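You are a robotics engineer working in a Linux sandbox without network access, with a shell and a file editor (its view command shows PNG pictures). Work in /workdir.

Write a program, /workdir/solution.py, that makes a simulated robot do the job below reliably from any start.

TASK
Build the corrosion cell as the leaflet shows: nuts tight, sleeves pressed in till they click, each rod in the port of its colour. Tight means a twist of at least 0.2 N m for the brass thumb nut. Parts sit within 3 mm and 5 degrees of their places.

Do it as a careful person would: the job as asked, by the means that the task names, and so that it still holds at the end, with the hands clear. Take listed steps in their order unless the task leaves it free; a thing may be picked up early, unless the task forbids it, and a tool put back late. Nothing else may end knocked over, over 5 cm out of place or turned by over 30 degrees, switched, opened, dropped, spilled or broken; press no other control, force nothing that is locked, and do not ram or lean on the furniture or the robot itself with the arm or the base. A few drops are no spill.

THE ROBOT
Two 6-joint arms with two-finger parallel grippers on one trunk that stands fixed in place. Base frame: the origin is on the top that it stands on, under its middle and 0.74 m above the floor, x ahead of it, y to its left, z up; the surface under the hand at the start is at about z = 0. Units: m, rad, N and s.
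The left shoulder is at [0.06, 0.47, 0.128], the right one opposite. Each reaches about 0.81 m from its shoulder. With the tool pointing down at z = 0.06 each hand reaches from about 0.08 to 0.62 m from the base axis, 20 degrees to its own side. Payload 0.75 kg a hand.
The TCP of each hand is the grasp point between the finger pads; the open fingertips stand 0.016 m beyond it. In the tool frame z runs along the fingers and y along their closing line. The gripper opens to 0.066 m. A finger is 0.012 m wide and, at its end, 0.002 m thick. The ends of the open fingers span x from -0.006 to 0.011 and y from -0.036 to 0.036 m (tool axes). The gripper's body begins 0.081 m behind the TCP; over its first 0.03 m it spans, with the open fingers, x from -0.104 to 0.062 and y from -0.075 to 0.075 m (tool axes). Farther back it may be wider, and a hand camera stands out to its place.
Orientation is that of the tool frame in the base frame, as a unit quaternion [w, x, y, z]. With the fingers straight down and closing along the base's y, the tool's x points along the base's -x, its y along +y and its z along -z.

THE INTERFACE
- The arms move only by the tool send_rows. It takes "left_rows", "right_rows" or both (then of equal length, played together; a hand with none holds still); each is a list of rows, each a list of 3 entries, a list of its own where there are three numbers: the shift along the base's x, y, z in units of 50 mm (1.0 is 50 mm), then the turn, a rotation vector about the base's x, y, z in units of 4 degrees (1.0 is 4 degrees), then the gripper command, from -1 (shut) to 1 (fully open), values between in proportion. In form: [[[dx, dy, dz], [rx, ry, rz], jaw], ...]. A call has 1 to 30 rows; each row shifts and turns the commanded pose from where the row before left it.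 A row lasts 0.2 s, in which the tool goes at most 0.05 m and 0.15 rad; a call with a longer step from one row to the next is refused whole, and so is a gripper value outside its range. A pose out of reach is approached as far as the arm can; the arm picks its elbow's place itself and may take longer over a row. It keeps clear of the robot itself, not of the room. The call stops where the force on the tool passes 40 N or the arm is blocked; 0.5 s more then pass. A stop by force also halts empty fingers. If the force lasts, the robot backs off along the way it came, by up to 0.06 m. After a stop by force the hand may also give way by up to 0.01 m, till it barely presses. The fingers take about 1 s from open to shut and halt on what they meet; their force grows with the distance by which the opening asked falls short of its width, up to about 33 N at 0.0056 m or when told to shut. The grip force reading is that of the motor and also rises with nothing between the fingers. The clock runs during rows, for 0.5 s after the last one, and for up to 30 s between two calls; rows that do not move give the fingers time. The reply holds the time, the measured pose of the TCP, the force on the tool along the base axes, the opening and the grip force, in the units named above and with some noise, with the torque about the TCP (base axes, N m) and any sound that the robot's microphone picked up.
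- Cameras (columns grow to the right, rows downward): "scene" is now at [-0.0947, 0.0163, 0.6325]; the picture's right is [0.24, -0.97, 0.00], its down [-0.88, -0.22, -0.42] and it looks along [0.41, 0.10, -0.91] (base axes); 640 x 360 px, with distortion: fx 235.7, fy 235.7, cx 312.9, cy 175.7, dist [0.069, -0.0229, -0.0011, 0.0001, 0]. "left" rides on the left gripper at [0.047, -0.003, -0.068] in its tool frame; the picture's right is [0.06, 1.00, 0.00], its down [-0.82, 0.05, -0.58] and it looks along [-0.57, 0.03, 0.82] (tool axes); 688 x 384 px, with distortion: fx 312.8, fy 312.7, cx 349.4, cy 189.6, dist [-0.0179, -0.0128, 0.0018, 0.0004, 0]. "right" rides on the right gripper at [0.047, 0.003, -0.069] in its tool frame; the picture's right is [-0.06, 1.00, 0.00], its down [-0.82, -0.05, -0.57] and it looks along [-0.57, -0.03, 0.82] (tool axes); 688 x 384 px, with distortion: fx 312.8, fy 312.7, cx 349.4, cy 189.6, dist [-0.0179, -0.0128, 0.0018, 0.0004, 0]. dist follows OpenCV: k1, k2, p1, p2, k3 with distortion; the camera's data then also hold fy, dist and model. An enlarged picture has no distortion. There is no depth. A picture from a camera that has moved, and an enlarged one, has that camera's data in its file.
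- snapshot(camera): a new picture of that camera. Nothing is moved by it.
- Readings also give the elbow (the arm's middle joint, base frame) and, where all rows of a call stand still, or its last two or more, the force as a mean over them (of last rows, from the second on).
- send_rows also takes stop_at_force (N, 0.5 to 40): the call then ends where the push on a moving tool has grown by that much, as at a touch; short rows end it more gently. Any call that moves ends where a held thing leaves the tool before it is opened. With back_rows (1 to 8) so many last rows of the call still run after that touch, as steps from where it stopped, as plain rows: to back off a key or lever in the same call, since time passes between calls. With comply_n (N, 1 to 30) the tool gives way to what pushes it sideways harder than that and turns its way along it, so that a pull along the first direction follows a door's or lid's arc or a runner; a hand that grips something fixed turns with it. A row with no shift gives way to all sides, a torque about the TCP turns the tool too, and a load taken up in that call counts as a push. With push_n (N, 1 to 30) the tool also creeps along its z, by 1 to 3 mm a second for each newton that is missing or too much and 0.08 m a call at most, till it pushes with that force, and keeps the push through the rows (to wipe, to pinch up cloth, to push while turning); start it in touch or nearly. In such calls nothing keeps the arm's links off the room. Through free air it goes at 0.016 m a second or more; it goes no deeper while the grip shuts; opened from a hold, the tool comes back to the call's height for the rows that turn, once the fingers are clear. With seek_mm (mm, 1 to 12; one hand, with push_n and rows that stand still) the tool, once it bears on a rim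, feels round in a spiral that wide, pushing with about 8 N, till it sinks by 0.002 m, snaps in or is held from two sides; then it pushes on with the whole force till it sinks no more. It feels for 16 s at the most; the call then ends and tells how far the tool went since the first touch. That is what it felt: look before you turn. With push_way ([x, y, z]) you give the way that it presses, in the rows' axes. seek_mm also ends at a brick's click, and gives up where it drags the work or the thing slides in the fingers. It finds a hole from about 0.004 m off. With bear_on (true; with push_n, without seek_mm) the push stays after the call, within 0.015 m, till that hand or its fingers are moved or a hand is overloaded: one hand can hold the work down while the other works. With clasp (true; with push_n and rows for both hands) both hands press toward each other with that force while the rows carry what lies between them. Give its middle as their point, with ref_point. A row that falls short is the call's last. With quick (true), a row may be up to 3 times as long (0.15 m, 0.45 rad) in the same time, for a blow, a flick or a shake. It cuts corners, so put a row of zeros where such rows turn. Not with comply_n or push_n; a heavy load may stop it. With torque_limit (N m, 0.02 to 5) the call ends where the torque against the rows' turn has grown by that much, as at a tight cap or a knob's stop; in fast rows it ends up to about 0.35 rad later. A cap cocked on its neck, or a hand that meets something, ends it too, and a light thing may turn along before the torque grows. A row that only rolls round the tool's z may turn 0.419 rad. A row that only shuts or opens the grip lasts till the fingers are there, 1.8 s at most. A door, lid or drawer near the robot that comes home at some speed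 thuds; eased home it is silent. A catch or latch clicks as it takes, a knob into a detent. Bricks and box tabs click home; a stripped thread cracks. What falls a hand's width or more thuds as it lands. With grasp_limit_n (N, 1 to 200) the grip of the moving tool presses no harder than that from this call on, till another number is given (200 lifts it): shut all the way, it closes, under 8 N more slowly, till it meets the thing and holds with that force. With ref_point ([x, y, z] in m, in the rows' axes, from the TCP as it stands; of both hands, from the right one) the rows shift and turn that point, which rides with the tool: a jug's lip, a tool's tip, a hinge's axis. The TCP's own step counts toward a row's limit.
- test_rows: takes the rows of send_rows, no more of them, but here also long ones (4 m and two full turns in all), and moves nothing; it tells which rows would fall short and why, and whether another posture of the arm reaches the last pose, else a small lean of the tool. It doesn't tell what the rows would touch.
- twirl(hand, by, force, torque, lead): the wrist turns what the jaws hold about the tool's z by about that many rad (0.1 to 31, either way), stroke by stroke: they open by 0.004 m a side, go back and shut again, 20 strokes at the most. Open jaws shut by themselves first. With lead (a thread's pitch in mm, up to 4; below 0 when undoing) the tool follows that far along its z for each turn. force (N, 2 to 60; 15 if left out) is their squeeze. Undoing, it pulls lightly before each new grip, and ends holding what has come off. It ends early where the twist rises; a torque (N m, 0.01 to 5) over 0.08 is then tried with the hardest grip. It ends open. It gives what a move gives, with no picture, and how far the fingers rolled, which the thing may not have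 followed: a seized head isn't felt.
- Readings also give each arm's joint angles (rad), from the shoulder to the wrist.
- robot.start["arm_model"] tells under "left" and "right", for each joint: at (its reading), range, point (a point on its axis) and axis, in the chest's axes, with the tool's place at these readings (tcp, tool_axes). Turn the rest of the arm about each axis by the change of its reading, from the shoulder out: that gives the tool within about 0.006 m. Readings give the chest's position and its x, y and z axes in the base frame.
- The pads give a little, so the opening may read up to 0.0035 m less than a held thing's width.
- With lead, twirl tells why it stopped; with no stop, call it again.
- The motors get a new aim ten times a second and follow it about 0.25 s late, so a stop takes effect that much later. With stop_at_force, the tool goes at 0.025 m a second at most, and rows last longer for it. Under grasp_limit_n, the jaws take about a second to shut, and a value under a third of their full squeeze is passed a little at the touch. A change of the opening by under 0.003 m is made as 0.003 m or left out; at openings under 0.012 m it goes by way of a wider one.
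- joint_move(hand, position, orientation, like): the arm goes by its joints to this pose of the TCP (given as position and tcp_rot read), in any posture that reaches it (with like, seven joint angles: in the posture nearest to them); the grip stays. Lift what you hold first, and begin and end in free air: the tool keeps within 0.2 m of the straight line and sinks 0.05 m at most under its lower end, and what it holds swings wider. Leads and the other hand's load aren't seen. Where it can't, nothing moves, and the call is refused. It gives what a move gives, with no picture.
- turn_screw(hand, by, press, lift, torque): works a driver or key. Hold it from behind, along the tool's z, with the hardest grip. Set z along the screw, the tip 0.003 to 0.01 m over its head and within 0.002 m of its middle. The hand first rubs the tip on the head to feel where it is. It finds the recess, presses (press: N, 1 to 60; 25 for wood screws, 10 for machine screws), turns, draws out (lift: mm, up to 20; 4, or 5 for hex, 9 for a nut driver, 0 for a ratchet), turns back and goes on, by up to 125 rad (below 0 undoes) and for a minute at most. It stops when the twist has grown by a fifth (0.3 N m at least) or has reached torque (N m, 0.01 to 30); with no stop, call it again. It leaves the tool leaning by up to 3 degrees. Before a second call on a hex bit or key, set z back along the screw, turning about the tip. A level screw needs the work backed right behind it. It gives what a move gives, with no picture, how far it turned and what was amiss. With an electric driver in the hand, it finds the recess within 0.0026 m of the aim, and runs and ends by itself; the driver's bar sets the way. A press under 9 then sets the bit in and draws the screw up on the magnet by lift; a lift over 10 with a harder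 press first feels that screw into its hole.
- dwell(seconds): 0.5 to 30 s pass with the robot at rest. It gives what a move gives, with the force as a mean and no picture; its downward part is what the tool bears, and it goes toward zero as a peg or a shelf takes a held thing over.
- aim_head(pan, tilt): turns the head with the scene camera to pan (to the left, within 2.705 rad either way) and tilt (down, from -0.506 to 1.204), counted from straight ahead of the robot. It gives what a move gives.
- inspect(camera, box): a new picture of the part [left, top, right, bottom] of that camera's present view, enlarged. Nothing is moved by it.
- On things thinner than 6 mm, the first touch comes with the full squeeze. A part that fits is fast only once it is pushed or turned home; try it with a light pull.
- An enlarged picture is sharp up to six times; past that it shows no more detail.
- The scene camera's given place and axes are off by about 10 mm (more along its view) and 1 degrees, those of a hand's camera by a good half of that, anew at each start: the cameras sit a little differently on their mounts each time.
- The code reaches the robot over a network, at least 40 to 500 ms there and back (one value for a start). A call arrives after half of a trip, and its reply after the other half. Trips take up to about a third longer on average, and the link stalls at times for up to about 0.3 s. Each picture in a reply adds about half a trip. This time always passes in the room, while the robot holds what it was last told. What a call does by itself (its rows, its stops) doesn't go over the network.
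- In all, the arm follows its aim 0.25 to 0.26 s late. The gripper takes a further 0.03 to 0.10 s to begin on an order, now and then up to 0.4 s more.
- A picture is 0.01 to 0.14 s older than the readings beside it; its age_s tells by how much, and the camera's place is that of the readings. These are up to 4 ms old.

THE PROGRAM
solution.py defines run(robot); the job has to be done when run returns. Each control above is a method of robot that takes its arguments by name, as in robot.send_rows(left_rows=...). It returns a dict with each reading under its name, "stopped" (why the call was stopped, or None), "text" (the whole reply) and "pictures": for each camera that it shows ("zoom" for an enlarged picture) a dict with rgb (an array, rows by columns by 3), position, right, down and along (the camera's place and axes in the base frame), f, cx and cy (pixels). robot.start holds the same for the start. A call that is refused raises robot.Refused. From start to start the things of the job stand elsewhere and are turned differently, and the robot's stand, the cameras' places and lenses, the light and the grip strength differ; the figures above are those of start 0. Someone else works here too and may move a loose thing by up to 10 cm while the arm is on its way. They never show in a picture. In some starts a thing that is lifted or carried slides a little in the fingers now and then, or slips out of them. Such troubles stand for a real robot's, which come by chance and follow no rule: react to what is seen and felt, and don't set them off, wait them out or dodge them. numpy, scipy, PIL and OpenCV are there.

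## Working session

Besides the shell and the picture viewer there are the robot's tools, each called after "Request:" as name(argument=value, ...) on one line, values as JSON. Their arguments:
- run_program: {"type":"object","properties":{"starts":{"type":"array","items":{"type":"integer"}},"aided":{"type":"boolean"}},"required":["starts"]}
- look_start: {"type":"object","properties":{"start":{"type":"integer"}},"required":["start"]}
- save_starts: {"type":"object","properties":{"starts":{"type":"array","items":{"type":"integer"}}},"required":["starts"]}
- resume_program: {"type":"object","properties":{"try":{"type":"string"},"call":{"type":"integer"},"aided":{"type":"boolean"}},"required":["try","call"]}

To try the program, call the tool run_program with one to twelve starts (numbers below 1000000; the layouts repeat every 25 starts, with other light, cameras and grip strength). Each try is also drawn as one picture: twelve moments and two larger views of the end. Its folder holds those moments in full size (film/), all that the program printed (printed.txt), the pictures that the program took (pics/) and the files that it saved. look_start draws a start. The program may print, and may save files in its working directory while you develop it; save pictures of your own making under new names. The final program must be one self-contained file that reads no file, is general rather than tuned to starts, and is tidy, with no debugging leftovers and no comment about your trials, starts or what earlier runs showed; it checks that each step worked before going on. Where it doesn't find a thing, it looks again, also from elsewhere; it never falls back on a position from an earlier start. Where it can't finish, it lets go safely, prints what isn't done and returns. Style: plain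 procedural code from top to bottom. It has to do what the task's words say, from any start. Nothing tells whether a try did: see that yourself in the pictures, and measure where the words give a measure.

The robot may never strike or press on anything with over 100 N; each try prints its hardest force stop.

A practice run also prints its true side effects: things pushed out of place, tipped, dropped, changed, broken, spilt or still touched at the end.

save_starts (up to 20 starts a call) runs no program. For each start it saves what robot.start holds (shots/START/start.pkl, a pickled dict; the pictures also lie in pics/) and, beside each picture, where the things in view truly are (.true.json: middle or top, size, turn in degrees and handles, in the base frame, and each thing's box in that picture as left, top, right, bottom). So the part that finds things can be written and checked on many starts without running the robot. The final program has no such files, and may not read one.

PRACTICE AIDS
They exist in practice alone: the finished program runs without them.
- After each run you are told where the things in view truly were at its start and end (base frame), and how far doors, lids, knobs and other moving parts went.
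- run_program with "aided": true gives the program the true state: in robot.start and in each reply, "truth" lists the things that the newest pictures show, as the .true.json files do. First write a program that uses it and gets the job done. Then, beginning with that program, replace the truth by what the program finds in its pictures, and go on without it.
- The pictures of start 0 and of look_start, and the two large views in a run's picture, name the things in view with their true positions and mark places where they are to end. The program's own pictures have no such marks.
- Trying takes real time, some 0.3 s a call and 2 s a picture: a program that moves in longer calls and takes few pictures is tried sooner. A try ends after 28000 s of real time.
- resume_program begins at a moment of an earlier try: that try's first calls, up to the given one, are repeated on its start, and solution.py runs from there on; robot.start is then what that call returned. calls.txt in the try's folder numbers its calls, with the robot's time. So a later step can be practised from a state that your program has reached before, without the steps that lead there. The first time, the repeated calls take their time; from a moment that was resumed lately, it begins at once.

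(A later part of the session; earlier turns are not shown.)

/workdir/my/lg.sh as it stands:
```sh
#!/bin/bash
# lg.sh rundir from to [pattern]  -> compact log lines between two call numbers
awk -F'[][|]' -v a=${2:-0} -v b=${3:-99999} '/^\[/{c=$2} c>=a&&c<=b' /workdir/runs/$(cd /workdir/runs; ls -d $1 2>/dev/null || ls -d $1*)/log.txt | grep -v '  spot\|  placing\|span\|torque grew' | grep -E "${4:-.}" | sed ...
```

```bash
cd /workdir && W=200 my/lg.sh 033_start12 0 9999 'TROUBLE|STEP|left the tool|load ' | head -120
```

```text
0 STEP clear_the_view [] 
9 STEP calibrate_all [] 
75 STEP install_next ['jar'] 
113 load jar #26 0.66 [ 0.19 -0.86 0.62 -0.13 0.1 -0.19] (216.6 113.9 42.1 | 0 0.2 0.2) T 211 116 z 39..123 -95.0
115 load jar #27 0.65 [ 0.15 -0.33 0.64 -0.03 -0.01 -0.12] (335.2 -53.8 127.2 | 0.3 0.7 44.6) T 331 -51 z 125..210 -51.0
119 load jar #29 0.64 [ 0.67 -0.14 -2.32 0.8 -0.38 -0.42] (335.7 -52.6 31.3 | -1.8 -0.6 45.3) T 331 -50 z 28..113 -50.0
137 STEP install_next ['gasket'] 
148 load gasket #34 0.96 [-0.43 0.22 0.12 0.24 -0.13 -0.25] (412.0 115.4 39.1 | -0.1 0.4 0.2) T 408 118 z 40..52 -66.0
149 > send_rows F [5.9, -5.6, 3.1] w 0 | stopped in row 5 (left hand): the held thing left the tool; the commanded pose is now the measured one
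149 TROUBLE the left arm was stopped on its way: stopped in row 5 (left hand): the held thing left the tool; the commanded pose is now the measured one File "solution.py", line 702, in play_freely
151 STEP install_next ['gasket'] 
173 load gasket #38 0.97 [ 0.31 -0.17 0.08 0.29 -0.17 0.18] (412.4 140.3 38.4 | -0.3 0.3 -0.4) T 408 144 z 40..51 -68.0
175 load gasket #39 0.93 [ 0.09 -0. -0.05 0.07 0.25 0.05] (335.2 -53.0 138.0 | -0.1 0.2 19.9) T 331 -50 z 139..150 -48.0
179 load gasket #41 0.92 [ 0.06 -0. -0.08 0.01 -0.03 0.02] (334.0 -53.1 101.4 | -0.2 0.8 19.9) T 331 -50 z 101..114 -48.0
190 STEP install_next ['lid'] 
201 load lid #47 0.90 [ 0.61 -0.42 -0.07 0.02 -0.02 0.09] (317.7 319.9 38.0 | 0 -0.2 118.8) T 312 323 z 38..66 29.0
203 load lid #48 0.91 [ 0.04 0.01 0.02 0.01 -0.04 -0.02] (336.0 -51.7 148.0 | -0.6 0.3 -0.1) T 332 -49 z 147..178 -90.0
206 load lid #49 0.90 [ 0. -0. -0.01 -0. 0.01 0.01] (334.8 -51.1 127.3 | -0.5 0.2 -0.1) T 331 -48 z 126..156 -90.0
217 load lid #50 0.90 [-0.02 -0.01 0.04 0.26 1.43 0.12] (334.0 -53.8 99.3 | 0.1 0.1 -0.4) T 330 -51 z 99..127 -90.0
217 TROUBLE the lid sticks above its seat File "solution.py", line 1474, in lower
219 load lid #51 0.91 [-0. 0.01 0.01 0. 0.03 -0.04] (334.9 -54.5 151.0 | 0.1 0.1 -0.6) T 331 -52 z 151..179 -90.0
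223 load lid #52 0.90 [ 0.02 -0.01 -0.01 -0. 0.04 0. ] (321.4 316.1 15.5 | -1.5 1.4 118.8) T 315 320 z 12..47 29.0
228 STEP install_next ['lid'] 
240 load lid #56 0.95 [-0.36 0.83 0.02 0.05 -0.01 -0.04] (316.7 320.8 38.4 | 0.2 0.1 118.7) T 311 323 z 38..67 29.0
242 load lid #57 0.94 [-0.03 0.03 -0.03 0.06 0.04 0.01] (335.7 -51.4 144.6 | -0.2 -0.3 -0.0) T 331 -49 z 143..173 -90.0
245 load lid #58 0.91 [ 0.01 0.02 -0.04 0.05 0.01 0.02] (334.0 -50.7 125.7 | -0.2 0.3 -0.2) T 329 -48 z 125..155 -90.0
254 STEP install_next ['nut'] 
264 > send_rows F [2.5, 1.8, 0.7] w 0 | stopped in row 6 (right hand): the held thing left the tool; the commanded pose is now the measured one
264 TROUBLE the right arm was stopped on its way: stopped in row 6 (right hand): the held thing left the tool; the commanded pose is now the measured one File "solution.py", line 702, in play_freely
266 STEP install_next ['nut'] 
291 load nut #66 0.82 [ 0.12 1.03 0.53 -0.15 0.52 0. ] (459.8 -85.9 42.1 | -0.7 0 0.2) T 455 -83 z 42..57 -62.0
294 load nut #67 0.76 [ 0.05 0. -0.06 -0.07 0.12 -0. ] (399.0 -52.8 147.9 | 0.8 0.6 -140.5) T 395 -49 z 147..163 157.0
298 load nut #69 0.77 [ 0.06 0.01 -0.09 0.01 0.11 -0. ] (400.0 -53.8 133.3 | -0.9 -1.0 -140.1) T 396 -50 z 132..148 157.0
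310 STEP install_next ['nut'] 
319 load nut #74 0.84 [ 0.99 -0.04 -0.87 -0.04 1.31 0. ] (330.8 -425.5 39.7 | -1.0 0.5 0.2) T 328 -423 z 40..56 -7.0
322 load nut #75 0.81 [ 0.06 0.1 2.06 -0.17 0.26 0. ] (297.5 -2.7 157.8 | -0.1 -0.1 -95.0) T 293 1 z 157..172 -102.0
326 load nut #77 0.83 [ 0.01 -0. -0.05 -0. -0.01 0. ] (297.8 0.2 127.2 | -0.4 -0.8 -95.2) T 294 3 z 125..142 -102.0
332 STEP install_next ['nut'] 
341 load nut #82 0.79 [ 0.3 0.16 0.88 0.05 -0.03 0. ] (480.5 -284.9 38.6 | -0.4 0.1 -0.3) T 478 -282 z 40..55 -179.0
343 load nut #83 0.76 [-0.21 -0. 0.27 0.26 -0.93 0. ] (296.5 -105.5 151.4 | -0.3 -0.2 79.9) T 292 -103 z 152..167 -99.0
347 load nut #85 0.77 [ 0.02 0. -0.06 0. -0.06 0. ] (296.3 -107.3 132.0 | -0.8 -1.2 79.9) T 292 -105 z 133..148 -99.0
355 STEP run_down [] 
391 STEP run_down [] 
425 STEP run_down [] 
464 STEP snug_down [] 
482 STEP snug_down [] 
502 STEP snug_down [] 
520 STEP tighten [] 
535 STEP tighten [] 
549 STEP tighten [] 
564 STEP install_next ['sleeve'] 
578 load sleeve #99 0.90 [-0.17 0.87 0.06 0.01 -0.11 0. ] (202.8 -52.1 41.0 | -0.3 0 -0.2) T 202 -12 z 0..23 102.0
580 load sleeve #100 0.96 [-0.07 0.01 0.19 0.02 0.03 -0. ] (367.7 -54.2 142.7 | 0.1 0.2 23.9) 
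584 load sleeve #102 0.96 [ 0.01 -0. -0.01 -0.01 -0.02 -0. ] (367.1 -53.9 115.7 | -0.8 -1.1 24.0) 
599 STEP install_next ['sleeve'] 
608 load sleeve #107 0.95 [ 0.29 0.83 0.39 0.01 -0.17 -0. ] (345.5 -241.2 40.5 | 0.2 -0.4 -0.1) 
610 load sleeve #108 0.90 [ 0.02 0.01 0.03 0.05 0.03 -0. ] (307.4 -35.3 149.0 | -0.5 -0.2 -21.0) 
614 load sleeve #110 0.96 [ 0.03 -0. -0.05 -0. 0.05 -0. ] (307.9 -34.9 105.7 | -0.3 -0.3 -21.2) 
627 STEP install_next ['sleeve'] 
640 load sleeve #115 0.82 [ 0.12 -1.82 0.38 -0.01 -0.15 -0. ] (204.3 -15.9 42.3 | -0.2 0 0.1) T 200 -14 z 42..65 102.0
642 load sleeve #116 0.87 [-0.02 -0.01 0.03 -0.01 -0.01 0. ] (308.3 -75.5 142.1 | 0.1 1.0 98.6) T 304 -73 z 142..165 -159.0
646 load sleeve #118 0.84 [ 0.03 0. -0.05 -0.01 -0.03 0. ] (307.1 -71.9 114.7 | -0.7 -1.1 98.6) T 303 -70 z 114..138 -159.0
660 TROUBLE the right arm was stopped on its way: stopped in row 3 (right hand): the force on the tool passed its limit at 50 N (the readings are from after the stop); the commanded pose is now the me
662 load sleeve #119 0.92 [ 0.66 0.03 -1.29 0.31 4.04 0.01] (307.8 -73.4 148.3 | 0.5 1.5 98.6) T 304 -71 z 147..171 -160.0
668 load sleeve #120 0.84 [ 0.04 -0. -0.06 0.11 0.03 -0. ] (207.0 -11.8 11.4 | -0.2 -0.6 -0.1) T 203 -10 z 10..34 102.0
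672 STEP install_next ['sleeve'] 
681 load sleeve #123 0.92 [-0.34 -0.27 0.05 -0.02 -0.29 -0. ] (205.1 -13.3 43.5 | 0 -0.7 -0.1) T 201 -11 z 42..65 102.0
683 load sleeve #124 0.96 [-0.01 0.02 0.01 0.01 0.04 -0. ] (307.6 -73.8 145.6 | 0 0.4 -70.9) T 304 -71 z 145..168 31.0
687 load sleeve #126 0.92 [-0.01 0. 0.02 0.05 0.08 0. ] (306.4 -73.1 112.7 | -0.4 -0.6 -71.3) T 302 -70 z 112..135 30.0
700 STEP install_next ['sleeve'] 
710 load sleeve #131 0.92 [-0.57 -0.33 -0.07 -0.23 -0.34 -0. ] (100.4 -226.9 40.7 | 0 -0.5 -0.2) T 97 -225 z 40..63 -125.0
712 load sleeve #132 0.91 [-0.03 -0.01 0.06 -0.01 -0.01 -0. ] (343.7 -86.0 148.2 | -0.2 0 -1.2) T 339 -83 z 148..171 -126.0
716 load sleeve #134 0.87 [ 0.02 0. -0.04 -0.11 0.09 0. ] (344.7 -84.2 110.1 | -0.3 -0.5 -1.0) T 341 -81 z 110..133 -126.0
730 STEP install_next ['sleeve'] 
739 load sleeve #139 0.97 [-0.29 -0.27 0.2 -0.3 -0.1 0.01] (293.6 -372.4 39.1 | -0.2 -0.2 -0.1) 
741 load sleeve #140 0.88 [-0.06 -0.03 0.1 -0.13 0.05 0. ] (345.0 -24.8 151.2 | 0 -0.2 54.1) T 304 -31 z 95..118 -172.0
745 load sleeve #142 0.92 [ 0.03 -0. -0.04 0. 0.02 -0. ] (346.2 -22.2 112.4 | -0.5 -0.8 53.7) T 304 -31 z 95..118 -172.0
762 STEP install_next ['sleeve'] 
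772 load sleeve #147 0.93 [-0.45 -0.42 -0. -0.24 -0.07 -0. ] (211.2 -467.3 39.5 | -0.3 -0.3 -0.2) T 210 -465 z 40..63 168.0
774 load sleeve #148 0.94 [ 0. -0.01 0.03 -0.02 0.04 0. ] (335.0 -57.4 171.5 | -0.3 -0.2 58.6) T 331 -54 z 171..194 -133.0
778 load sleeve #150 0.91 [ 0.03 0.01 -0.05 -0.02 0.01 0. ] (334.8 -54.1 130.6 | -0.3 -0.6 58.7) T 330 -51 z 130..153 -133.0
791 STEP install_next ['green rod'] 
800 load long rod #155 0.94 [-0.87 -0.75 0.69 -0.5 0.26 0. ] (413.2 -339.3 61.4 | 0.2 0.1 0.1) T 411 -336 z 62..203 -88.0
802 load long rod #156 0.88 [ 0.03 -0.01 -0.04 0.01 -0.14 0. ] (336.6 -53.2 148.1 | 0 -0.1 -20.9) T 332 -50 z 147..289 -109.0
806 load long rod #158 0.92 [ 0.01 -0.02 -0. 0.02 -0. 0. ] (333.0 -52.1 143.5 | -0.2 -0.8 -21.1) T 328 -50 z 142..284 -109.0
821 STEP install_next ['red rod'] 
831 load rod #163 0.97 [-0.55 0.74 -0.04 0.31 0.01 -0. ] (410.1 -200.1 62.1 | -0.4 -0.3 -0.4) T 406 -197 z 62..186 -88.0
833 load rod #164 0.97 [-0.1 0.01 0.06 -0.05 0.09 -0. ] (346.7 -22.0 127.5 | 0.4 0.3 -20.7) T 342 -19 z 126..250 -109.0
837 load rod #166 0.97 [-0.03 -0.01 0.05 -0.03 0. -0. ] (345.9 -21.2 129.4 | -0.8 -1.0 -21.3) T 341 -19 z 128..252 -109.0
850 STEP install_next ['red rod'] 
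861 load rod #171 0.99 [ 0.3 -0.3 -0.11 -0.18 -0.2 -0. ] (413.9 -384.8 61.3 | -0.3 0.1 0.1) T 412 -382 z 61..185 -88.0
864 load rod #172 0.96 [ 0.05 -0.07 -0.04 -0.07 0.02 -0. ] (344.7 -86.9 131.9 | -0.2 0.7 163.6) T 340 -83 z 131..255 75.0
868 load rod #174 0.95 [ 0.01 0.01 -0.02 0.03 -0.01 0. ] (343.7 -84.6 123.2 | -0.5 -0.4 163.8) T 339 -82 z 123..246 76.0
879 STEP install_next ['yellow rod'] 
887 load rod #179 0.91 [-0.72 1.19 0.41 0.73 0.09 -0. ] (409.6 -245.6 62.8 | -0.8 -0.2 -0.5) T 410 -290 z 6..129 -88.0
889 load rod #180 0.95 [ 0.09 0.03 -0.1 -0.05 0.05 0. ] (306.0 -71.2 131.5 | 0.5 -0.3 -56.0) T 331 -50 z 31..172 -110.0
893 load rod #182 0.97 [ 0.03 0.01 -0.04 -0.07 -0. 0. ] (307.2 -73.0 123.7 | -0.3 -0.4 -55.9) T 331 -50 z 31..172 -110.0
908 STEP install_next ['blue rod'] 
916 load rod #187 0.90 [-0.35 -0.03 0.03 -0.09 0.12 -0. ] (411.2 -293.7 61.9 | -0.1 -0.1 -0.2) T 408 -290 z 62..185 -89.0
918 load rod #188 0.90 [ 0.03 -0.05 -0.09 -0.1 0.02 -0. ] (308.3 -32.2 131.7 | 0 -0.5 -30.9) T 304 -30 z 131..254 -119.0
922 load rod #190 0.90 [-0.03 -0.01 0.07 0. 0.01 0. ] (309.0 -34.0 126.4 | -0.4 -0.8 -31.4) T 304 -32 z 125..249 -120.0
933 STEP install_next ['purple rod'] 
941 load rod #195 0.96 [-1.57 -0.86 -0.45 -0.84 0.12 -0. ] (417.0 -430.2 62.8 | 0 -0.7 0.2) 
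943 load rod #196 0.92 [ 0.03 0.01 -0.06 0.1 0.06 0. ] (369.1 -56.1 130.9 | 0 0.2 -1.2) T 341 -82 z 31..154 75.0
947 load rod #198 0.93 [ 0.03 0.01 -0.06 0.04 0.01 0. ] (368.3 -54.2 129.7 | -0.7 -1.0 -1.8) T 331 -50 z 31..172 -110.0
964 STEP clear_the_hands [] 
965 STEP free_the_hands [] 
```

```bash
cd /workdir && for s in 6 14 15 17 26 38 44 8; do echo == $s; W=150 my/lg.sh 033_start$s 0 9999 'TROUBLE'; done; W=190 my/lg.sh 033_start6 0 9999 | grep -B16 -A22 'sticks above' | head -60
```

```text
== 6
609 TROUBLE the left arm was stopped on its way: stopped in row 3 (left hand): the force on the tool passed its limit at 47 N (the readings are from a
667 TROUBLE the sleeve is not where it was File "solution.py", line 1250, in locate
770 TROUBLE the green rod sticks above its seat File "solution.py", line 1474, in lower
== 14
282 TROUBLE the fingers lost a nut File "solution.py", line 1860, in regrip
499 TROUBLE the right hand does not get to its place File "solution.py", line 1353, in close_in
== 15
543 TROUBLE the right arm was stopped on its way: stopped in row 3 (right hand): the force on the tool passed its limit at 50 N (the readings are from
== 17
201 TROUBLE the lid sticks above its seat File "solution.py", line 1474, in lower
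== 26
== 38
== 44
== 8
257 TROUBLE the nut does not sit in its place File "solution.py", line 1680, in check_seated
274 TROUBLE the nut is not where it was File "solution.py", line 1250, in locate
289 TROUBLE the nut is not where it was File "solution.py", line 1250, in locate
305 TROUBLE the nut is not where it was File "solution.py", line 1250, in locate
322 TROUBLE the nut is not where it was File "solution.py", line 1250, in locate
338 TROUBLE the nut is not where it was File "solution.py", line 1250, in locate
354 TROUBLE the nut is not where it was File "solution.py", line 1250, in locate
750 load long rod #136 0.91 [-0.16 -0. -0.59 -0.31 1.09 0.01] (301.1 -3.8 146.6 | 0.3 0.1 -16.9) T 305 -8 z 146..287 -108.0
750 line_up [-3.99 -2.61] 10.9 [ 4.21 -6.92 3.6 -2.29 2.9 6.68]
752 line_up [0.79 0.65] 4.8 [-1.05 4.53 -6.58 0.7 1.99 -1.77]
754 line_up [0.11 0.99] 3.3 [ -0.25 10.26 -11.7 1.61 5.79 -0.47]
756 line_up [ 0.35 -0.74] 5.0 [-2.99 -0.78 1.16 3.25 0.68 -3.66]
758 line_up [ 1.52 -0.78] 5.4 [-2.77 -2.79 3.66 -0.39 -2.76 -3.32]
760 line_up [0.53 1.54] 4.2 [ 0.24 6.05 -7.02 0.37 0.24 0.05]
762 line_up [0.48 1.25] 7.2 [ 1.88 10.44 -24.77 -2.72 14.15 1.27]
764 line_up [-0.5 -0.51] 4.3 [-0.81 -4.09 9. 2.01 -4.57 -0.59]
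765 dipped to -5.0 of -10.0 [ 0.98 -0.02 -5.03] [ -7. -12.9 -8.3]
766 rubbed to -17.5 [ 1.66 1.35 -17.45] [5.2 9.5 3.7]
767 sink [ 0.32 0.99 13.9 ] [-4. -7.6 12.3] 0.0145
768 sink [ 0.72 1.11 19.14] [ -8.5 -15.6 9.9] 0.0145
769 sink [ 1.11 1.84 22.93] [ -7.8 -13.2 17.3] 0.0145
770 load long rod #137 0.75 [ 0.27 -0.04 -0.87 -0.5 6.23 0.01] (300.9 -7.5 44.7 | 2.3 3.4 -16.8) T 307 -8 z 43..186 -109.0
770 lowered to 14.0 [-4.31 -6.5 14.03] drift [0.87 1.3 0. ]
770 TROUBLE the green rod sticks above its seat File "solution.py", line 1474, in lower
772 load long rod #138 0.91 [ 0.14 -0.01 -0.13 0.28 -2.89 0.01] (304.5 -1.9 161.5 | 0.8 1.0 -16.9) T 309 -5 z 161..303 -109.0
776 load long rod #139 0.95 [ 0.06 0.04 -0.05 0.02 0.01 0. ] (383.6 -266.1 48.5 | -1.1 -0.4 -0.1) T 382 -273 z 48..190 -92.0
776 line_up [ 1.64 -0.39] 5.9 [-0.54 4.73 1.18 -1.87 -5.52 -0.15]
778 line_up [-2.94 -0.35] 4.6 [-0.06 -1.35 2.27 2.27 6.88 -0.31]
780 line_up [-1.06 -0.87] 7.2 [ 0.11 -7.24 0.69 -1.67 3.72 -1.23]
782 line_up [1.21 0.62] 3.7 [ 1.71 5.56 -2.69 -1.96 -2.42 4.16]
784 line_up [0.17 0.05] 4.2 [ 0.49 3.53 -2.03 -0.87 1.41 0.21]
785 dipped to -10.6 of -10.0 [ -1.37 -1.57 -10.63] [-2. -0.7 -2.3]
786 sink [1.91 1.35 2.21] [2. 1.4 1.2] 0.0145
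786 lowered to 0.2 [1.38 2.12 0.21] drift [0.87 1.3 0. ]
789 STEP install_next ['green rod'] 
789 PLAN green rod right [110. 15.] 1.4159731782471991
791 measure green rod #140 (379.9 -267.4 7.7 | 1.3 0.9 -0.0) 0.88 T 382 -272 z 6..148 -93.0
794 closed in (0.8 -0.1 -0.4 | 0.4 -0.1 0.0)
795 measure green rod #141 (380.3 -267.4 6.9 | 1.2 0.9 0.0) 0.89 T 382 -272 z 6..148 -93.0
796 closed 0.0145 32.4
798 load long rod #142 0.93 [-0.21 0.47 0.73 1.33 0.31 -0. ] (379.9 -269.7 61.1 | 0.1 1.1 -0.2) T 380 -274 z 60..202 -93.0
800 load long rod #143 0.93 [ 0.04 0.03 -0.07 0.03 -0.02 -0. ] (301.0 -1.0 151.9 | 0.2 -0.6 -46.5) T 305 -6 z 151..293 -139.0
801 measure lid #144 (304.3 -2.1 93.6 | 0 0.1 -6.9) 1.00 T 308 -8 z 94..122 -98.0
804 load long rod #145 0.92 [-0.01 0.01 0.01 0. 0. 0. ] (304.5 -2.1 146.4 | -0.1 -1.0 -46.8) T 308 -8 z 145..287 -139.0
804 line_up [-0.52 -1.01] 10.8 [-4.55 -4.68 -1.83 7.79 4.87 -3.98]
806 line_up [1.35 0.1 ] 1.2 [ -0.85 -2.13 16.85 -1.87 -14.49 -2.79]
```

```bash
cd /workdir && W=190 my/lg.sh 033_start14 0 9999 | grep -B14 -A16 'fingers lost' | head -70
```

```text
257 measure lid #60 (392.4 -66.7 94.1 | 0.2 -0.1 86.8) 0.94 T 386 -57 z 94..122 -3.0
258 measure nut #61 (443.9 -106.6 111.1 | 0 0.0 36.8) 0.83 T 438 -96 z 111..126 -86.0
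258 seated nut [ 0.44 0.29 -0.46]
258 STEP run_down [] 
258 UPRIGHT nut left -54.54639477186093 6.0 2.3367392565040697
261 measure lid #62 (392.1 -65.1 93.6 | 0 0.0 86.8) 0.97 T 386 -57 z 94..122 -3.0
264 closed in (0.6 -0.9 -0.6 | 0.1 0 0.0)
267 regrip [-0.74 2.01 -3.67] 0.0269 12.1
268 turned 5.19 of 5.20 {} lag 3.0 torque 0.03 [ 9.6 -12.7 0.4] [-1.01 2.4 -1.13]
272 regrip [-1.38 2.9 4.76] 0.0263 11.4
273 turned 5.19 of 5.20 {} lag 7.6 torque 0.04 [-0.5 -0.8 0.5] [-4. 3.07 6.7 ]
277 regrip [-0.8 1.57 6.06] 0.0266 12.0
278 turned 5.19 of 5.20 {} lag 4.5 torque 0.00 [ 2.1 -3.8 2.6] [-3.28 2.58 5.81]
282 regrip [0.3 3.53 9.99] 0 24.9
282 TROUBLE the fingers lost a nut File "solution.py", line 1860, in regrip
284 STEP run_down [] 
284 UPRIGHT nut left -54.473977849625086 6.0 2.4519981946471425
286 measure lid #63 (392.1 -64.7 93.6 | 0 0.0 87.2) 0.97 T 386 -56 z 94..122 -3.0
292 closed in (-0.2 -1.6 -1.2 | -0.1 0 -0.1)
296 regrip [ 0.62 0.33 -5.59] 0.0263 12.1
297 turned 5.18 of 5.20 {} lag 13.7 torque 0.01 [ 11.9 -15.3 2.1] [ 0.62 0.86 -5.69]
300 regrip [-0.51 1.9 -4.1 ] 0.0266 11.0
301 turned 5.19 of 5.20 {} lag 7.6 torque 0.03 [-5.7 7.2 -8.5] [-0.46 1.83 -1.45]
305 regrip [-0.79 -0.68 0.41] 0.0266 12.1
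306 turned 5.20 of 5.20 {} lag 6.0 torque 0.05 [ 3.9 -4.5 0.9] [ 0.61 0.88 -0.1 ]
308 STEP run_down [] 
308 UPRIGHT nut right 53.22284912934077 0 0.715214973588209
312 measure lid #64 (392.4 -64.4 94.2 | 0 -0.1 87.3) 0.98 T 386 -56 z 94..122 -2.0
315 closed in (1.1 0.2 0.1 | 0.1 -0.1 -0.1)
318 regrip [-2.04 0.19 0.63] 0.0263 12.1
319 turned 5.19 of 5.20 {} lag 15.2 torque 0.06 [-0.1 1. -0.2] [-1.37 0.08 0.96]
```

```bash
cd /workdir && W=170 my/lg.sh 033_start14 440 530 | head -70; W=170 my/lg.sh 033_start6 640 680 | head -30
```

```text
441 measure lid #69 (393.2 -66.8 93.4 | 0 0.0 87.1) 0.99 T 387 -58 z 94..122 -3.0
447 closed in (0.3 0.9 1.8 | 0.1 0 -0.0)
450 regrip [ 0.09 1.51 -0.93] 0.0263 33.4
451 turned 0.76 of 0.80 {'torque_limit': 0.22} lag 34.6 torque 0.26 [-7.2 9.9 -2.8] [-0.09 1.76 -0.91]
454 regrip [0.46 1.52 0.99] 0.026 33.0
455 turned 0.16 of 0.80 {'torque_limit': 0.22} lag 0 torque -0.27 [ 3.2 -3.5 2.3] [-0.51 0.41 1.44]
456 turned 0.32 of 0.45 {'torque_limit': 0.3} lag 0 torque -0.21 [-4.2 6.6 0.1] [-1.22 1.4 1.31]
458 STEP tighten [] 
458 UPRIGHT nut right 52.975481772223276 0 1.5393907977640333
463 measure lid #70 (393.4 -66.4 94.0 | 0 -0.1 87.1) 0.97 T 387 -58 z 94..122 -3.0
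465 closed in (-0.3 -0.1 0 | 0.1 -0.1 -0.1)
468 regrip [-0.94 1.64 0.91] 0.0258 33.0
469 turned 0.07 of 0.80 {'torque_limit': 0.22} lag 0 torque -0.29 [0.2 0.5 0.4] [-0.7 1.46 0.91]
470 turned 0.06 of 0.45 {'torque_limit': 0.3} lag 0 torque -0.29 [-3.1 -4.1 -0.3] [-0.94 1.64 0.91]
472 STEP tighten [] 
472 UPRIGHT nut right 43.38820789889028 0 1.5509340495201902
476 measure lid #71 (393.1 -67.9 93.8 | 0.2 -0.2 87.1) 0.93 T 387 -58 z 94..122 -3.0
481 closed in (0.5 -0.8 0.6 | 0.1 -0.1 0.1)
485 regrip [-0.82 1.52 -0.76] 0.026 32.6
486 turned 0.17 of 0.80 {'torque_limit': 0.22} lag 0 torque -0.14 [5.8 4.6 2.5] [-0.6 1.73 -1.22]
487 turned 0.08 of 0.45 {'torque_limit': 0.3} lag 0 torque -0.25 [-1.1 -0.4 0.3] [-0.6 1.73 -1.22]
489 STEP install_next ['sleeve'] 
489 PLAN sleeve right [ 50. -15.] 4.598460074162704
493 measure sleeve #72 (137.2 -375.0 -0.2 | 0 -0.1 -0.0) 0.97 T 137 -370 z 0..23 -110.0
495 > send_rows F [0.0, 0.0, 4.6] w 0.0339 | right hand out of reach, approached as far as the arm can: row 4 (row 4: the arm would meet the robot's body; short by 0.006 
496 > send_rows F [0.4, 0.9, 3.7] w 0.0339 | right hand out of reach, approached as far as the arm can: row 1 (row 1: the arm would meet the robot's body; short by 0.011 
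497 > send_rows F [1.0, 1.0, 4.1] w 0.0339 | right hand out of reach, approached as far as the arm can: row 1 (row 1: the arm would meet the robot's body; short by 0.01 m
498 > send_rows F [-0.6, 0.0, 4.6] w 0.0339 | right hand out of reach, approached as far as the arm can: row 1 (row 1: the arm would meet the robot's body; short by 0.008
499 > send_rows F [0.1, 0.7, 3.4] w 0.0339 | right hand out of reach, approached as far as the arm can: row 1 (row 1: the arm would meet the robot's body; short by 0.01 m
499 closed in (1.7 0 -6.0 | 0.2 0 -0.1)
499 TROUBLE the right hand does not get to its place File "solution.py", line 1353, in close_in
501 STEP install_next ['sleeve'] 
501 PLAN sleeve right [ 50. -15.] 5.170567830719829
505 measure sleeve #73 (137.3 -375.1 -0.1 | 0 -0.1 -0.0) 0.97 T 137 -370 z 0..23 -110.0
511 closed in (-0.5 -0.2 0 | 0.1 0 -0.4)
512 measure sleeve #74 (136.9 -374.9 -0.4 | 0 -0.1 -0.0) 0.90 T 137 -370 z 0..23 -110.0
513 closed 0.0199 33.1
515 load sleeve #75 0.88 [-0.2 -1.18 -0.43 -0.72 -0.33 -0.01] (139.5 -374.6 40.4 | 0.2 -0.8 -0.2) T 139 -370 z 41..64 -109.0
518 load sleeve #76 0.95 [-0.03 -0.03 -0.02 -0.01 0.11 -0. ] (395.1 -34.1 150.9 | 0 0.5 -132.7) T 389 -25 z 150..174 118.0
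519 measure lid #77 (393.5 -66.9 93.7 | 0 -0.1 87.0) 1.00 T 387 -58 z 94..122 -3.0
522 load sleeve #78 0.84 [ 0.01 -0. -0. -0.04 0.16 0. ] (396.2 -34.8 112.6 | -0.7 -0.8 -133.2) T 390 -26 z 112..135 118.0
522 line_up [ 2.13 -0.87] 9.0 [-3.37 1.29 -5.58 -1.84 3.12 0.59]
524 line_up [-0.58 -2.04] 8.4 [ -1.47 -11.15 7.72 -0.71 0.86 1.31]
526 line_up [-1.08 -0.71] 4.7 [ 0.48 -0.42 1. 0.04 4.49 -2.16]
528 line_up [0.33 0.5 ] 7.2 [ 0.66 -4.06 0.06 -1.11 -2.83 1.05]
529 dipped to -7.0 of -8.0 [-0.79 0.21 -7.03] [1.2 0.6 0.6]
529 lowered to 2.0 [-0.79 0.21 1.97] drift [-1.3 -0.05 0. ]
530 sink [-1.45 0.16 6.92] [-3.9 -5.6 2.5] 0.0199
640 load sleeve #113 0.94 [-0.23 0.1 0.24 -0.01 -0.05 0. ] (177.8 -87.5 36.8 | 0 -0.1 0.1) T 181 -91 z 36..60 52.0
642 load sleeve #114 0.91 [-0.02 0. 0.02 -0.01 -0.03 -0. ] (318.3 25.9 147.3 | 0.1 0.3 18.3) T 323 20 z 147..170 70.0
643 measure lid #115 (303.8 -2.5 93.8 | -0.1 0 -6.8) 0.98 T 308 -8 z 94..122 -98.0
646 load sleeve #116 0.95 [ 0.07 0. -0.15 -0.01 0.05 0. ] (317.0 28.3 113.6 | -0.5 1.0 18.2) T 321 23 z 113..136 70.0
646 line_up [-0.93 1.43] 9.9 [ 0.61 -11.32 13.97 -1.92 -6.62 0.48]
648 line_up [-0.5 0.75] 6.8 [ 1.01 -2.84 -1.02 -2.48 4.92 1.73]
650 line_up [-0.16 1.28] 8.0 [ 1.97 -5.52 -0.22 -2.2 5.37 1. ]
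652 line_up [ 0.51 -0.26] 6.8 [ 0.31 2.56 -10.18 0.67 7.81 -0.75]
653 dipped to 0.2 of -8.0 [ 1.91 -1.64 0.21] [-5.8 9.1 1. ]
654 rubbed to -7.0 [ 0.94 0.67 -7.03] [ 5. -7.2 4.1]
654 lowered to 2.0 [0.94 0.67 1.97] drift [0.51 0.12 0. ]
655 sink [0.57 0.4 7.54] [-2.8 4.7 2.6] 0.0198
656 sink [ 0.75 0.08 13.2 ] [-6. 10.6 2.9] 0.0198
657 sink [ 0.82 -0.03 17.04] [-3.9 6.2 10.5] 0.0198
658 sink [-0.2 -0.84 22.61] [-7.3 13.5 13.7] 0.0198
659 > send_rows F [-2.1, 4.4, 20.1] w 0.0198 | heard: snap / stops so far: 1, the hardest at 47 N
659 sink [-0.55 -1.46 24.41] [-2.1 4.4 20.1] 0.0198
663 measure lid #117 (303.8 -2.6 93.7 | 0 0 -6.9) 0.96 T 308 -8 z 94..122 -98.0
664 measure sleeve #118 (317.7 27.4 95.7 | 0 0 18.1) 0.97 T 322 22 z 95..118 71.0
664 seated sleeve [0.02 0.1 0.96]
664 STEP install_next ['sleeve'] 
664 PLAN sleeve right [300. -15.] 3.6324153879036154
667 measure sleeve #119 (534.6 -246.1 0 | 0 0.0 -0.0) 0.01 
667 TROUBLE the sleeve is not where it was File "solution.py", line 1250, in locate
669 STEP install_next ['sleeve'] 
680 scene view #120
680 PLAN sleeve right [80. 10.] 3.159224881805229
```

```bash
cd /workdir && cat my/t32.py; python3 my/t32.py 033 nut sleeve lid jar gasket 2>&1 | tail -70
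```

```text
import re,glob,sys,collections
# per-insertion entry summary: t32.py run [kind]
cnt=collections.defaultdict(lambda:[0,0,0,0])
for f in sorted(glob.glob('/workdir/runs/%s_start*/log.txt'%sys.argv[1])):
    out=[];kind=None
    for l in open(f):
        m=re.search(r'PLAN (.*?) (left|right) \[\s*(\S+)\s+(\S+?)\s*\]',l)
        if m: kind=m[1].split()[-1]; side=m[2][0]; pitch=m[4]
        if 'TROUBLE' in l: kind=None
        if kind is None: continue
        m=re.search(r'dipped to (\S+) of (\S+) \[(.*?)\]',l)
        if m:
            e=[float(x) for x in m[3].split()]; ok=float(m[1])<0.6*float(m[2]); cnt[kind][0]+=1; cnt[kind][1]+=ok; depth=float(m[2])
            if not ok and kind in sys.argv[2:]: out.append('\n   %s %s %s%s dip(%.1f,%.1f,%.1f)'%(l.split('|')[0][1:],kind,side,pitch,*e))
        m=re.search(r'rubbed to (\S+) \[(.*?)\]',l)
        if m:
            e=[float(x) for x in m[2].split()]; cnt[kind][2]+=1; cnt[kind][3]+=float(m[1])<0.6*depth
            if kind in sys.argv[2:]: out.append('rub(%.1f,%.1f,%.1f)'%tuple(e))
    if out: print(f.split('start')[1].split('/')[0],*out)
print({k:'dips %d ok %d rubs %d ok %d'%tuple(v) for k,v in cnt.items()})
10 
   95 jar l0. dip(-1.1,1.4,-0.7) rub(-2.2,1.7,-0.6) rub(-1.5,1.4,-0.8)
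12 
   589 sleeve r0. dip(1.3,0.1,-2.5) rub(0.9,-0.4,-7.7) 
   653 sleeve r5. dip(0.7,0.6,-1.9) rub(0.2,-0.1,-7.5) 
   690 sleeve r-10. dip(0.5,0.6,-2.8) rub(0.5,0.7,-7.5) 
   721 sleeve r0. dip(-0.2,-0.3,-2.8) rub(-0.4,-0.5,-7.9) 
   781 sleeve r0. dip(0.9,1.4,-0.6) rub(0.5,0.2,-7.6)
14 
   134 gasket r0. dip(-1.3,0.4,-4.7) rub(-1.3,0.4,-8.3)
15 
   114 jar r0. dip(0.2,-0.8,-2.5) rub(-0.5,-1.5,-4.2) 
   226 nut r0. dip(0.2,-0.7,-0.6) rub(-0.9,-0.7,-8.5)
17 
   135 gasket l0. dip(0.1,-0.3,-0.4) rub(0.1,-0.8,-0.4) rub(-0.4,-2.2,-0.4) 
   147 gasket l0. dip(-0.3,-0.3,-2.0) rub(-0.5,-0.0,-8.7) 
   180 lid l0. dip(-1.3,-0.3,5.6) rub(-3.4,-1.5,1.1) rub(-5.5,-0.4,-2.6) 
   196 lid l0. dip(-2.9,-0.5,-3.5) rub(-3.8,1.7,-8.2) 
   578 sleeve r0. dip(0.0,-0.2,-2.5) rub(0.1,-0.1,-8.3) 
   617 sleeve r0. dip(-0.5,-0.0,-0.2) rub(0.6,-0.0,-6.5)
26 
   126 gasket l0. dip(0.1,0.6,-1.5) rub(-0.2,-0.2,-8.8) 
   607 sleeve r0. dip(1.1,-0.7,-0.8) rub(-0.5,-0.4,-2.9) rub(-0.6,-1.0,-8.1)
38 
   93 jar l0. dip(-0.6,1.9,-3.6) rub(-0.7,1.9,-5.4) 
   175 nut r10. dip(-0.5,0.2,-1.8) rub(-0.9,-0.4,-8.2)
44 
   193 nut r-10. dip(-1.0,-0.3,-4.7) rub(-0.6,-0.3,-8.5) 
   243 nut r0. dip(-0.0,0.2,-0.2) rub(-0.1,-0.8,-8.1)
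6 
   97 jar l0. dip(-0.1,0.7,-3.7) rub(0.9,1.7,-6.0) 
   149 lid l0. dip(-0.1,-0.3,-4.0) rub(-0.6,-0.1,-15.0) 
   503 sleeve r-10. dip(1.3,0.7,-0.9) rub(0.7,1.0,-1.7) rub(0.2,0.2,-8.6) 
   530 sleeve r0. dip(0.5,0.9,-1.0) rub(0.3,-0.2,-6.8) 
   566 sleeve r0. dip(2.1,0.4,0.4) rub(2.2,0.6,-0.9) rub(0.6,0.8,-7.7) 
   599 sleeve l0. dip(0.8,-0.8,-2.1) rub(0.1,-0.4,-6.8) 
   653 sleeve l0. dip(1.9,-1.6,0.2) rub(0.9,0.7,-7.0) 
   702 sleeve r10. dip(0.4,0.7,-0.4) rub(0.2,1.8,-6.8)
8 
   209 nut r0. dip(-0.7,0.6,-3.2) rub(0.1,-0.1,-7.8) 
   241 nut r0. dip(0.6,2.3,0.8) rub(1.7,4.0,-2.1) rub(1.4,2.9,-6.8)
{'jar': 'dips 11 ok 7 rubs 5 ok 3', 'gasket': 'dips 11 ok 7 rubs 5 ok 3', 'lid': 'dips 13 ok 10 rubs 4 ok 2', 'nut': 'dips 29 ok 23 rubs 7 ok 6', 'sleeve': 'dips 51 ok 37 rubs 17 ok 14', 'rod': 'dips 50 ok 48 rubs 3 ok 1'}
```

```bash
cd /workdir && W=170 my/lg.sh 033_start8 190 258 | grep -v 'closed'; W=170 my/lg.sh 033_start17 168 205
```

```text
190 measure nut #46 (286.9 -301.8 -0.5 | 0 0.0 -0.0) 0.81 T 281 -306 z 0..15 49.0
195 measure nut #47 (286.5 -301.8 -0.6 | 0.1 0 -0.0) 0.78 T 281 -306 z 0..15 49.0
198 load nut #48 0.83 [-0.62 -1.12 -1.08 -0.49 1.2 0.01] (286.9 -304.0 39.7 | 1.1 0.7 0.1) T 282 -307 z 40..55 49.0
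200 load nut #49 0.81 [-0.06 -0.04 0.04 0.49 0.1 -0. ] (225.5 -26.7 159.0 | -0.6 -0.4 41.2) T 223 -29 z 158..174 91.0
201 measure lid #50 (280.5 6.5 93.9 | 0.1 -0.1 86.4) 0.97 T 278 2 z 94..122 -5.0
204 load nut #51 0.82 [ 0.06 -0.01 -0.06 0.07 0.18 0. ] (224.2 -29.2 126.3 | -0.2 -0.5 41.4) T 222 -32 z 125..141 91.0
204 line_up [-1.12 -2.15] 6.3 [-0.3 -3.66 11.33 2.28 -2.67 -1.01]
206 line_up [-0.65 0.32] 4.7 [ 0.86 3.01 -3.65 1.43 3.92 -0.23]
208 line_up [-0. 0.48] 5.1 [ 0.18 2.41 -3.98 0.39 2.63 -1.22]
209 dipped to -3.2 of -8.5 [-0.71 0.64 -3.19] [-2.7 -5.8 -2.2]
210 rubbed to -7.8 [ 0.07 -0.11 -7.82] [-1.2 -1.2 3.8]
210 lowered to 8.2 [ 0.07 -0.11 8.18] drift [0.3 0.16 0. ]
214 measure lid #52 (280.5 6.6 93.9 | 0 -0.1 86.3) 0.95 T 278 2 z 94..122 -5.0
215 measure nut #53 (224.9 -27.3 111.4 | 0 0 41.3) 0.75 T 222 -31 z 111..126 90.0
215 seated nut [-0.05 -0.1 -0.05]
215 STEP install_next ['nut'] 
215 PLAN nut right [0. 0.] 2.0111637265475286
217 measure nut #54 (366.2 -498.8 -0.2 | 0 0.0 0.0) 0.86 T 358 -504 z 0..15 -88.0
221 measure nut #55 (366.3 -498.9 -0.1 | 0.1 0 0.0) 0.78 T 358 -504 z 0..15 -88.0
224 load nut #56 0.83 [ 0.61 0.49 -0.33 0.04 1.48 -0. ] (365.2 -497.9 40.9 | 1.5 0 -0.1) T 358 -503 z 41..56 -88.0
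226 load nut #57 0.80 [-0.02 0.02 0.02 -0.01 -0.04 -0. ] (332.1 -36.6 155.7 | -0.2 -0.1 61.4) T 330 -41 z 155..171 -27.0
227 measure lid #58 (280.3 6.3 94.0 | 0 -0.1 86.2) 0.95 T 278 2 z 94..122 -5.0
230 load nut #59 0.83 [ 0.1 -0.01 -0.13 -0.08 0.19 -0. ] (332.6 -35.0 129.6 | -0.3 -0.4 61.2) T 330 -39 z 129..145 -27.0
230 line_up [ 1.3 -0.84] 9.7 [-2.07 2.72 -9.78 -2.19 9.48 -0.96]
232 line_up [ 0.73 -0.16] 2.7 [-2.49 5.2 -1.36 2.63 0.3 -1.4 ]
234 line_up [ 0.26 -0.57] 2.0 [-2.01 2.67 5.57 2.33 -4.16 -0.57]
236 line_up [0.46 0.82] 6.9 [-0.62 -1.74 -3.25 1.64 -0.91 0.96]
238 line_up [-0.58 -0.74] 6.4 [ 0.59 -5.47 4.46 -0.92 -0.34 1.98]
240 line_up [-0.07 -0.1 ] 4.1 [ 0.43 2.36 -1.03 -1. 1.62 -0.63]
241 dipped to 0.8 of -8.5 [0.63 2.31 0.81] [-0.3 0.2 6.3]
242 rubbed to -2.1 [ 1.69 4.01 -2.06] [2.5 3.2 4.3]
243 rubbed to -6.8 [ 1.39 2.87 -6.83] [-0.8 -0.1 7.2]
244 sink [1.34 2.79 3.74] [2.7 3. 1.7] 0.026
245 sink [1.36 2.84 7.24] [-0.6 -1.5 3.6] 0.026
246 sink [ 1.16 2.5 12.73] [-3.3 -4.8 2.5] 0.026
246 lowered to 9.2 [1.47 3. 9.24] drift [0.99 1.3 0. ]
250 measure lid #60 (280.3 6.5 94.1 | 0 0 86.3) 0.98 T 278 2 z 94..122 -5.0
251 measure nut #61 (333.0 -32.6 112.9 | 0 0.0 61.3) 0.25 T 329 -38 z 108..133 -20.0
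253 measure lid #62 (280.6 6.6 94.2 | 0 0 86.3) 0.96 T 278 2 z 94..122 -5.0
254 measure nut #63 (333.6 -30.1 111.7 | 0 0 61.3) 0.30 T 329 -38 z 108..133 -20.0
256 measure lid #64 (280.4 6.5 94.0 | 0 0.0 86.4) 0.98 T 278 2 z 94..122 -5.0
257 measure nut #65 (332.7 -31.9 112.8 | 0 0.0 61.4) 0.29 T 329 -38 z 108..133 -20.0
257 TROUBLE the nut does not sit in its place File "solution.py", line 1680, in check_seated
169 load lid #37 0.89 [ 0.01 0. -0.02 0. -0.01 0. ] (171.4 -3.5 127.8 | -0.3 0.9 163.1) T 174 -3 z 126..157 74.0
169 line_up [ 0.42 -0.68] 7.7 [-0.14 3.17 -3.96 1.44 0.91 -1.85]
171 line_up [-0.87 1.36] 3.6 [-0.1 -1. 6.14 -2.16 0.03 -1.24]
173 line_up [0.65 0.47] 6.6 [ 0.74 -2.24 -1.65 1.66 3.14 -1.57]
175 line_up [0.61 0.45] 6.1 [ 0.81 -0.86 -2.3 1.34 3.81 -5.81]
177 line_up [ 0.65 -0.46] 6.2 [ 0.89 -2.61 0.23 0.42 -2.82 1.04]
179 line_up [-0.39 0.4 ] 6.2 [ 0.5 -1.64 -1.37 -2.33 3.52 -0.9 ]
180 dipped to 5.6 of -10.0 [-1.28 -0.33 5.56] [-2.7 12.4 12.3]
181 rubbed to 1.1 [-3.4 -1.48 1.1 ] [-0.3 -4.8 5.2]
182 rubbed to -2.6 [-5.47 -0.41 -2.61] [-1.5 -1.4 7.4]
185 load lid #38 0.92 [ -0.17 0.01 4.95 -2.15 -10.62 2.33] (168.0 -1.9 114.3 | -8.6 5.1 160.5) T 168 0 z 98..157 71.0
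185 line_up [-2.94 0.73] -5.8 [-11.74 14.64 6.01 -0.88 13.73 -9.77]
187 line_up [ 3.63 -1.45] 7.5 [ 6.13 -3.58 -3.47 0.67 -6.2 9.16]
189 line_up [ 3.95 -2.19] 9.8 [ 6.08 -7.23 -5.58 1.24 -7.61 8.28]
191 line_up [ 2.41 -1.35] 6.2 [ 4.05 0.53 -5.64 -0.02 -2.58 2.35]
193 line_up [ 1.85 -1.12] 7.4 [ 2.7 -4.38 -1.63 0.78 -4.93 0.61]
195 line_up [0.36 0.43] 2.1 [ 0.53 7.84 -2.88 0.82 4.11 -3.63]
196 dipped to -3.5 of -10.0 [-2.86 -0.45 -3.52] [-4. 13.2 -2.3]
197 rubbed to -8.2 [-3.76 1.73 -8.17] [ 2.8 -7.3 4.6]
198 sink [-3.6 1.28 19.73] [-3. 9.8 14.5] 0.0292
199 sink [-3.6 1.28 23.73] [-4.3 12.2 16.3] 0.0292
200 sink [-3.31 1.19 28.15] [-2.6 10.4 24.5] 0.0292
201 load lid #39 0.91 [ 1.16 -0.44 -0.02 -4.94 -7.25 0.33] (171.5 -3.3 111.7 | -9.0 3.3 162.7) T 172 -2 z 98..153 73.0
201 lowered to 17.6 [ 0.52 -0.57 17.57] drift [0. 0. 0.]
201 TROUBLE the lid sticks above its seat File "solution.py", line 1474, in lower
203 load lid #40 0.95 [ 0.01 -0.14 0.14 -0.15 -0.2 -0.08] (171.6 -4.2 160.8 | -9.2 3.2 162.7) T 172 -3 z 147..202 73.0
```

```bash
cd /workdir && W=170 my/lg.sh 033_start12 200 218;  W=170 my/lg.sh 033_start10 88 112; W=170 my/lg.sh 033_start17 128 152
```

```text
201 load lid #47 0.90 [ 0.61 -0.42 -0.07 0.02 -0.02 0.09] (317.7 319.9 38.0 | 0 -0.2 118.8) T 312 323 z 38..66 29.0
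203 load lid #48 0.91 [ 0.04 0.01 0.02 0.01 -0.04 -0.02] (336.0 -51.7 148.0 | -0.6 0.3 -0.1) T 332 -49 z 147..178 -90.0
206 load lid #49 0.90 [ 0. -0. -0.01 -0. 0.01 0.01] (334.8 -51.1 127.3 | -0.5 0.2 -0.1) T 331 -48 z 126..156 -90.0
206 line_up [0.21 1.84] 7.1 [-0.64 -0.88 3.25 6.4 3.92 -3.58]
208 line_up [-1.23 -0.32] 2.1 [-0.75 6.77 -3.75 -3.55 4.57 2.69]
210 line_up [-0.95 -1.06] 0.9 [-0.56 9.01 -3.47 -4.53 0.8 3.26]
212 line_up [-0.17 -0.28] 6.7 [-0.29 -5.6 5.24 -0.66 -5.35 3.47]
213 dipped to -8.4 of -10.0 [-0.58 -0.93 -8.4 ] [-3.4 5.5 -6.1]
214 sink [-0.56 -1.09 6.64] [1.5 0.2 1.1] 0.0284
215 sink [-0.3 -0.89 10.1 ] [-8.7 16. -4.6] 0.0284
216 sink [-0.3 -0.83 14.59] [-6.5 12.6 2.6] 0.0284
217 load lid #50 0.90 [-0.02 -0.01 0.04 0.26 1.43 0.12] (334.0 -53.8 99.3 | 0.1 0.1 -0.4) T 330 -51 z 99..127 -90.0
217 lowered to 5.1 [-0.55 -0.92 5.08] drift [0. 0. 0.]
217 TROUBLE the lid sticks above its seat File "solution.py", line 1474, in lower
90 load jar #20 0.52 [ 0.16 0.61 -0.95 -1.17 2.7 0.18] (165.7 -30.0 27.6 | 2.2 -0.5 52.2) T 165 -30 z 21..104 -17.0
90 line_up [-3.58 2.37] 12.1 [-0.7 -3.51 -7.52 0.17 7.28 -1.39]
92 line_up [-0.93 0.15] 3.7 [-0.27 1.77 1.27 -2.15 -0.47 4.92]
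94 line_up [-0.31 -0.34] 6.4 [-0.09 -2.32 -0.43 -0.78 -0.8 3.12]
95 dipped to -0.7 of -6.4 [-1.15 1.45 -0.67] [-0.9 6.9 3.1]
96 rubbed to -0.6 [-2.16 1.66 -0.61] [-3.3 8.3 -1.7]
97 rubbed to -0.8 [-1.49 1.39 -0.78] [-0.4 1. 7.9]
100 load jar #21 0.58 [-0.11 0.06 3.99 0.66 -1.85 -0.08] (172.6 -34.0 22.0 | -2.0 1.9 52.3) T 168 -32 z 17..105 -17.0
100 line_up [ 3.64 -2.67] 6.5 [ 1.39 0.13 -6.43 1.41 3.26 4.61]
102 line_up [-0.19 1.55] 3.8 [-0.18 -3.01 8.55 0.96 -3.4 0.15]
104 line_up [-0.99 1.04] 3.8 [ 0.31 0.4 2.93 -3.02 1.25 2.72]
106 line_up [0.58 0.44] 2.5 [ 0.15 3.18 2.73 1.74 -1.56 -3.06]
108 line_up [0.74 0.26] 4.2 [-0.24 3.54 -3.87 2.88 4.65 -3.66]
110 line_up [ 0.32 -1.17] 3.7 [-0.49 4.49 -2.79 0.47 -1.26 -4.18]
112 line_up [-0.35 0.04] 4.8 [-0.52 1.41 -1.92 0.03 2.31 1.57]
128 line_up [-0.22 1.26] 4.9 [ 0.44 -2.57 3.9 -0.94 1.02 0.92]
130 line_up [0.87 0.05] 6.3 [ 0.84 -2.56 0.14 1.06 -1.56 -6.28]
132 line_up [ 0.66 -0.62] 5.7 [ 0.67 -0.04 -1.91 0.94 -1.11 -0.82]
134 line_up [0.61 0.09] 4.5 [ 0.05 0.71 0.82 2.47 -1.41 -2.61]
135 dipped to -0.4 of -8.0 [ 0.13 -0.34 -0.4 ] [-0.6 3.6 5.6]
136 rubbed to -0.4 [ 0.15 -0.85 -0.42] [ 0.1 -1.6 7.4]
137 rubbed to -0.4 [-0.37 -2.25 -0.4 ] [-0.2 -1.5 13.6]
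140 load gasket #29 0.97 [ 0. 0.1 0.23 -0.32 -0.29 0.02] (171.6 -6.3 101.2 | -0.3 1.7 -87.0) T 174 -6 z 99..114 -173.0
140 line_up [ 0.22 -1.81] 9.8 [-1.18 -0.62 -4.11 1.92 -2.5 -1.83]
142 line_up [-0.75 1.53] 2.8 [-0.85 1.69 3.78 -0.58 2.73 -1.07]
144 line_up [-0.11 0.9 ] 4.1 [-0.91 2.21 -1.03 1.98 5.36 -2.46]
146 line_up [ 0.26 -0.56] 4.3 [-0.51 2.32 -1.09 1.95 -1.32 -0.45]
147 dipped to -2.0 of -8.0 [-0.3 -0.3 -1.96] [-2.1 5.5 3.1]
148 rubbed to -8.7 [-0.52 -0.02 -8.72] [ 1.1 -5.8 0.9]
148 lowered to -0.7 [-0.52 -0.02 -0.72] drift [0. 0. 0.]
```

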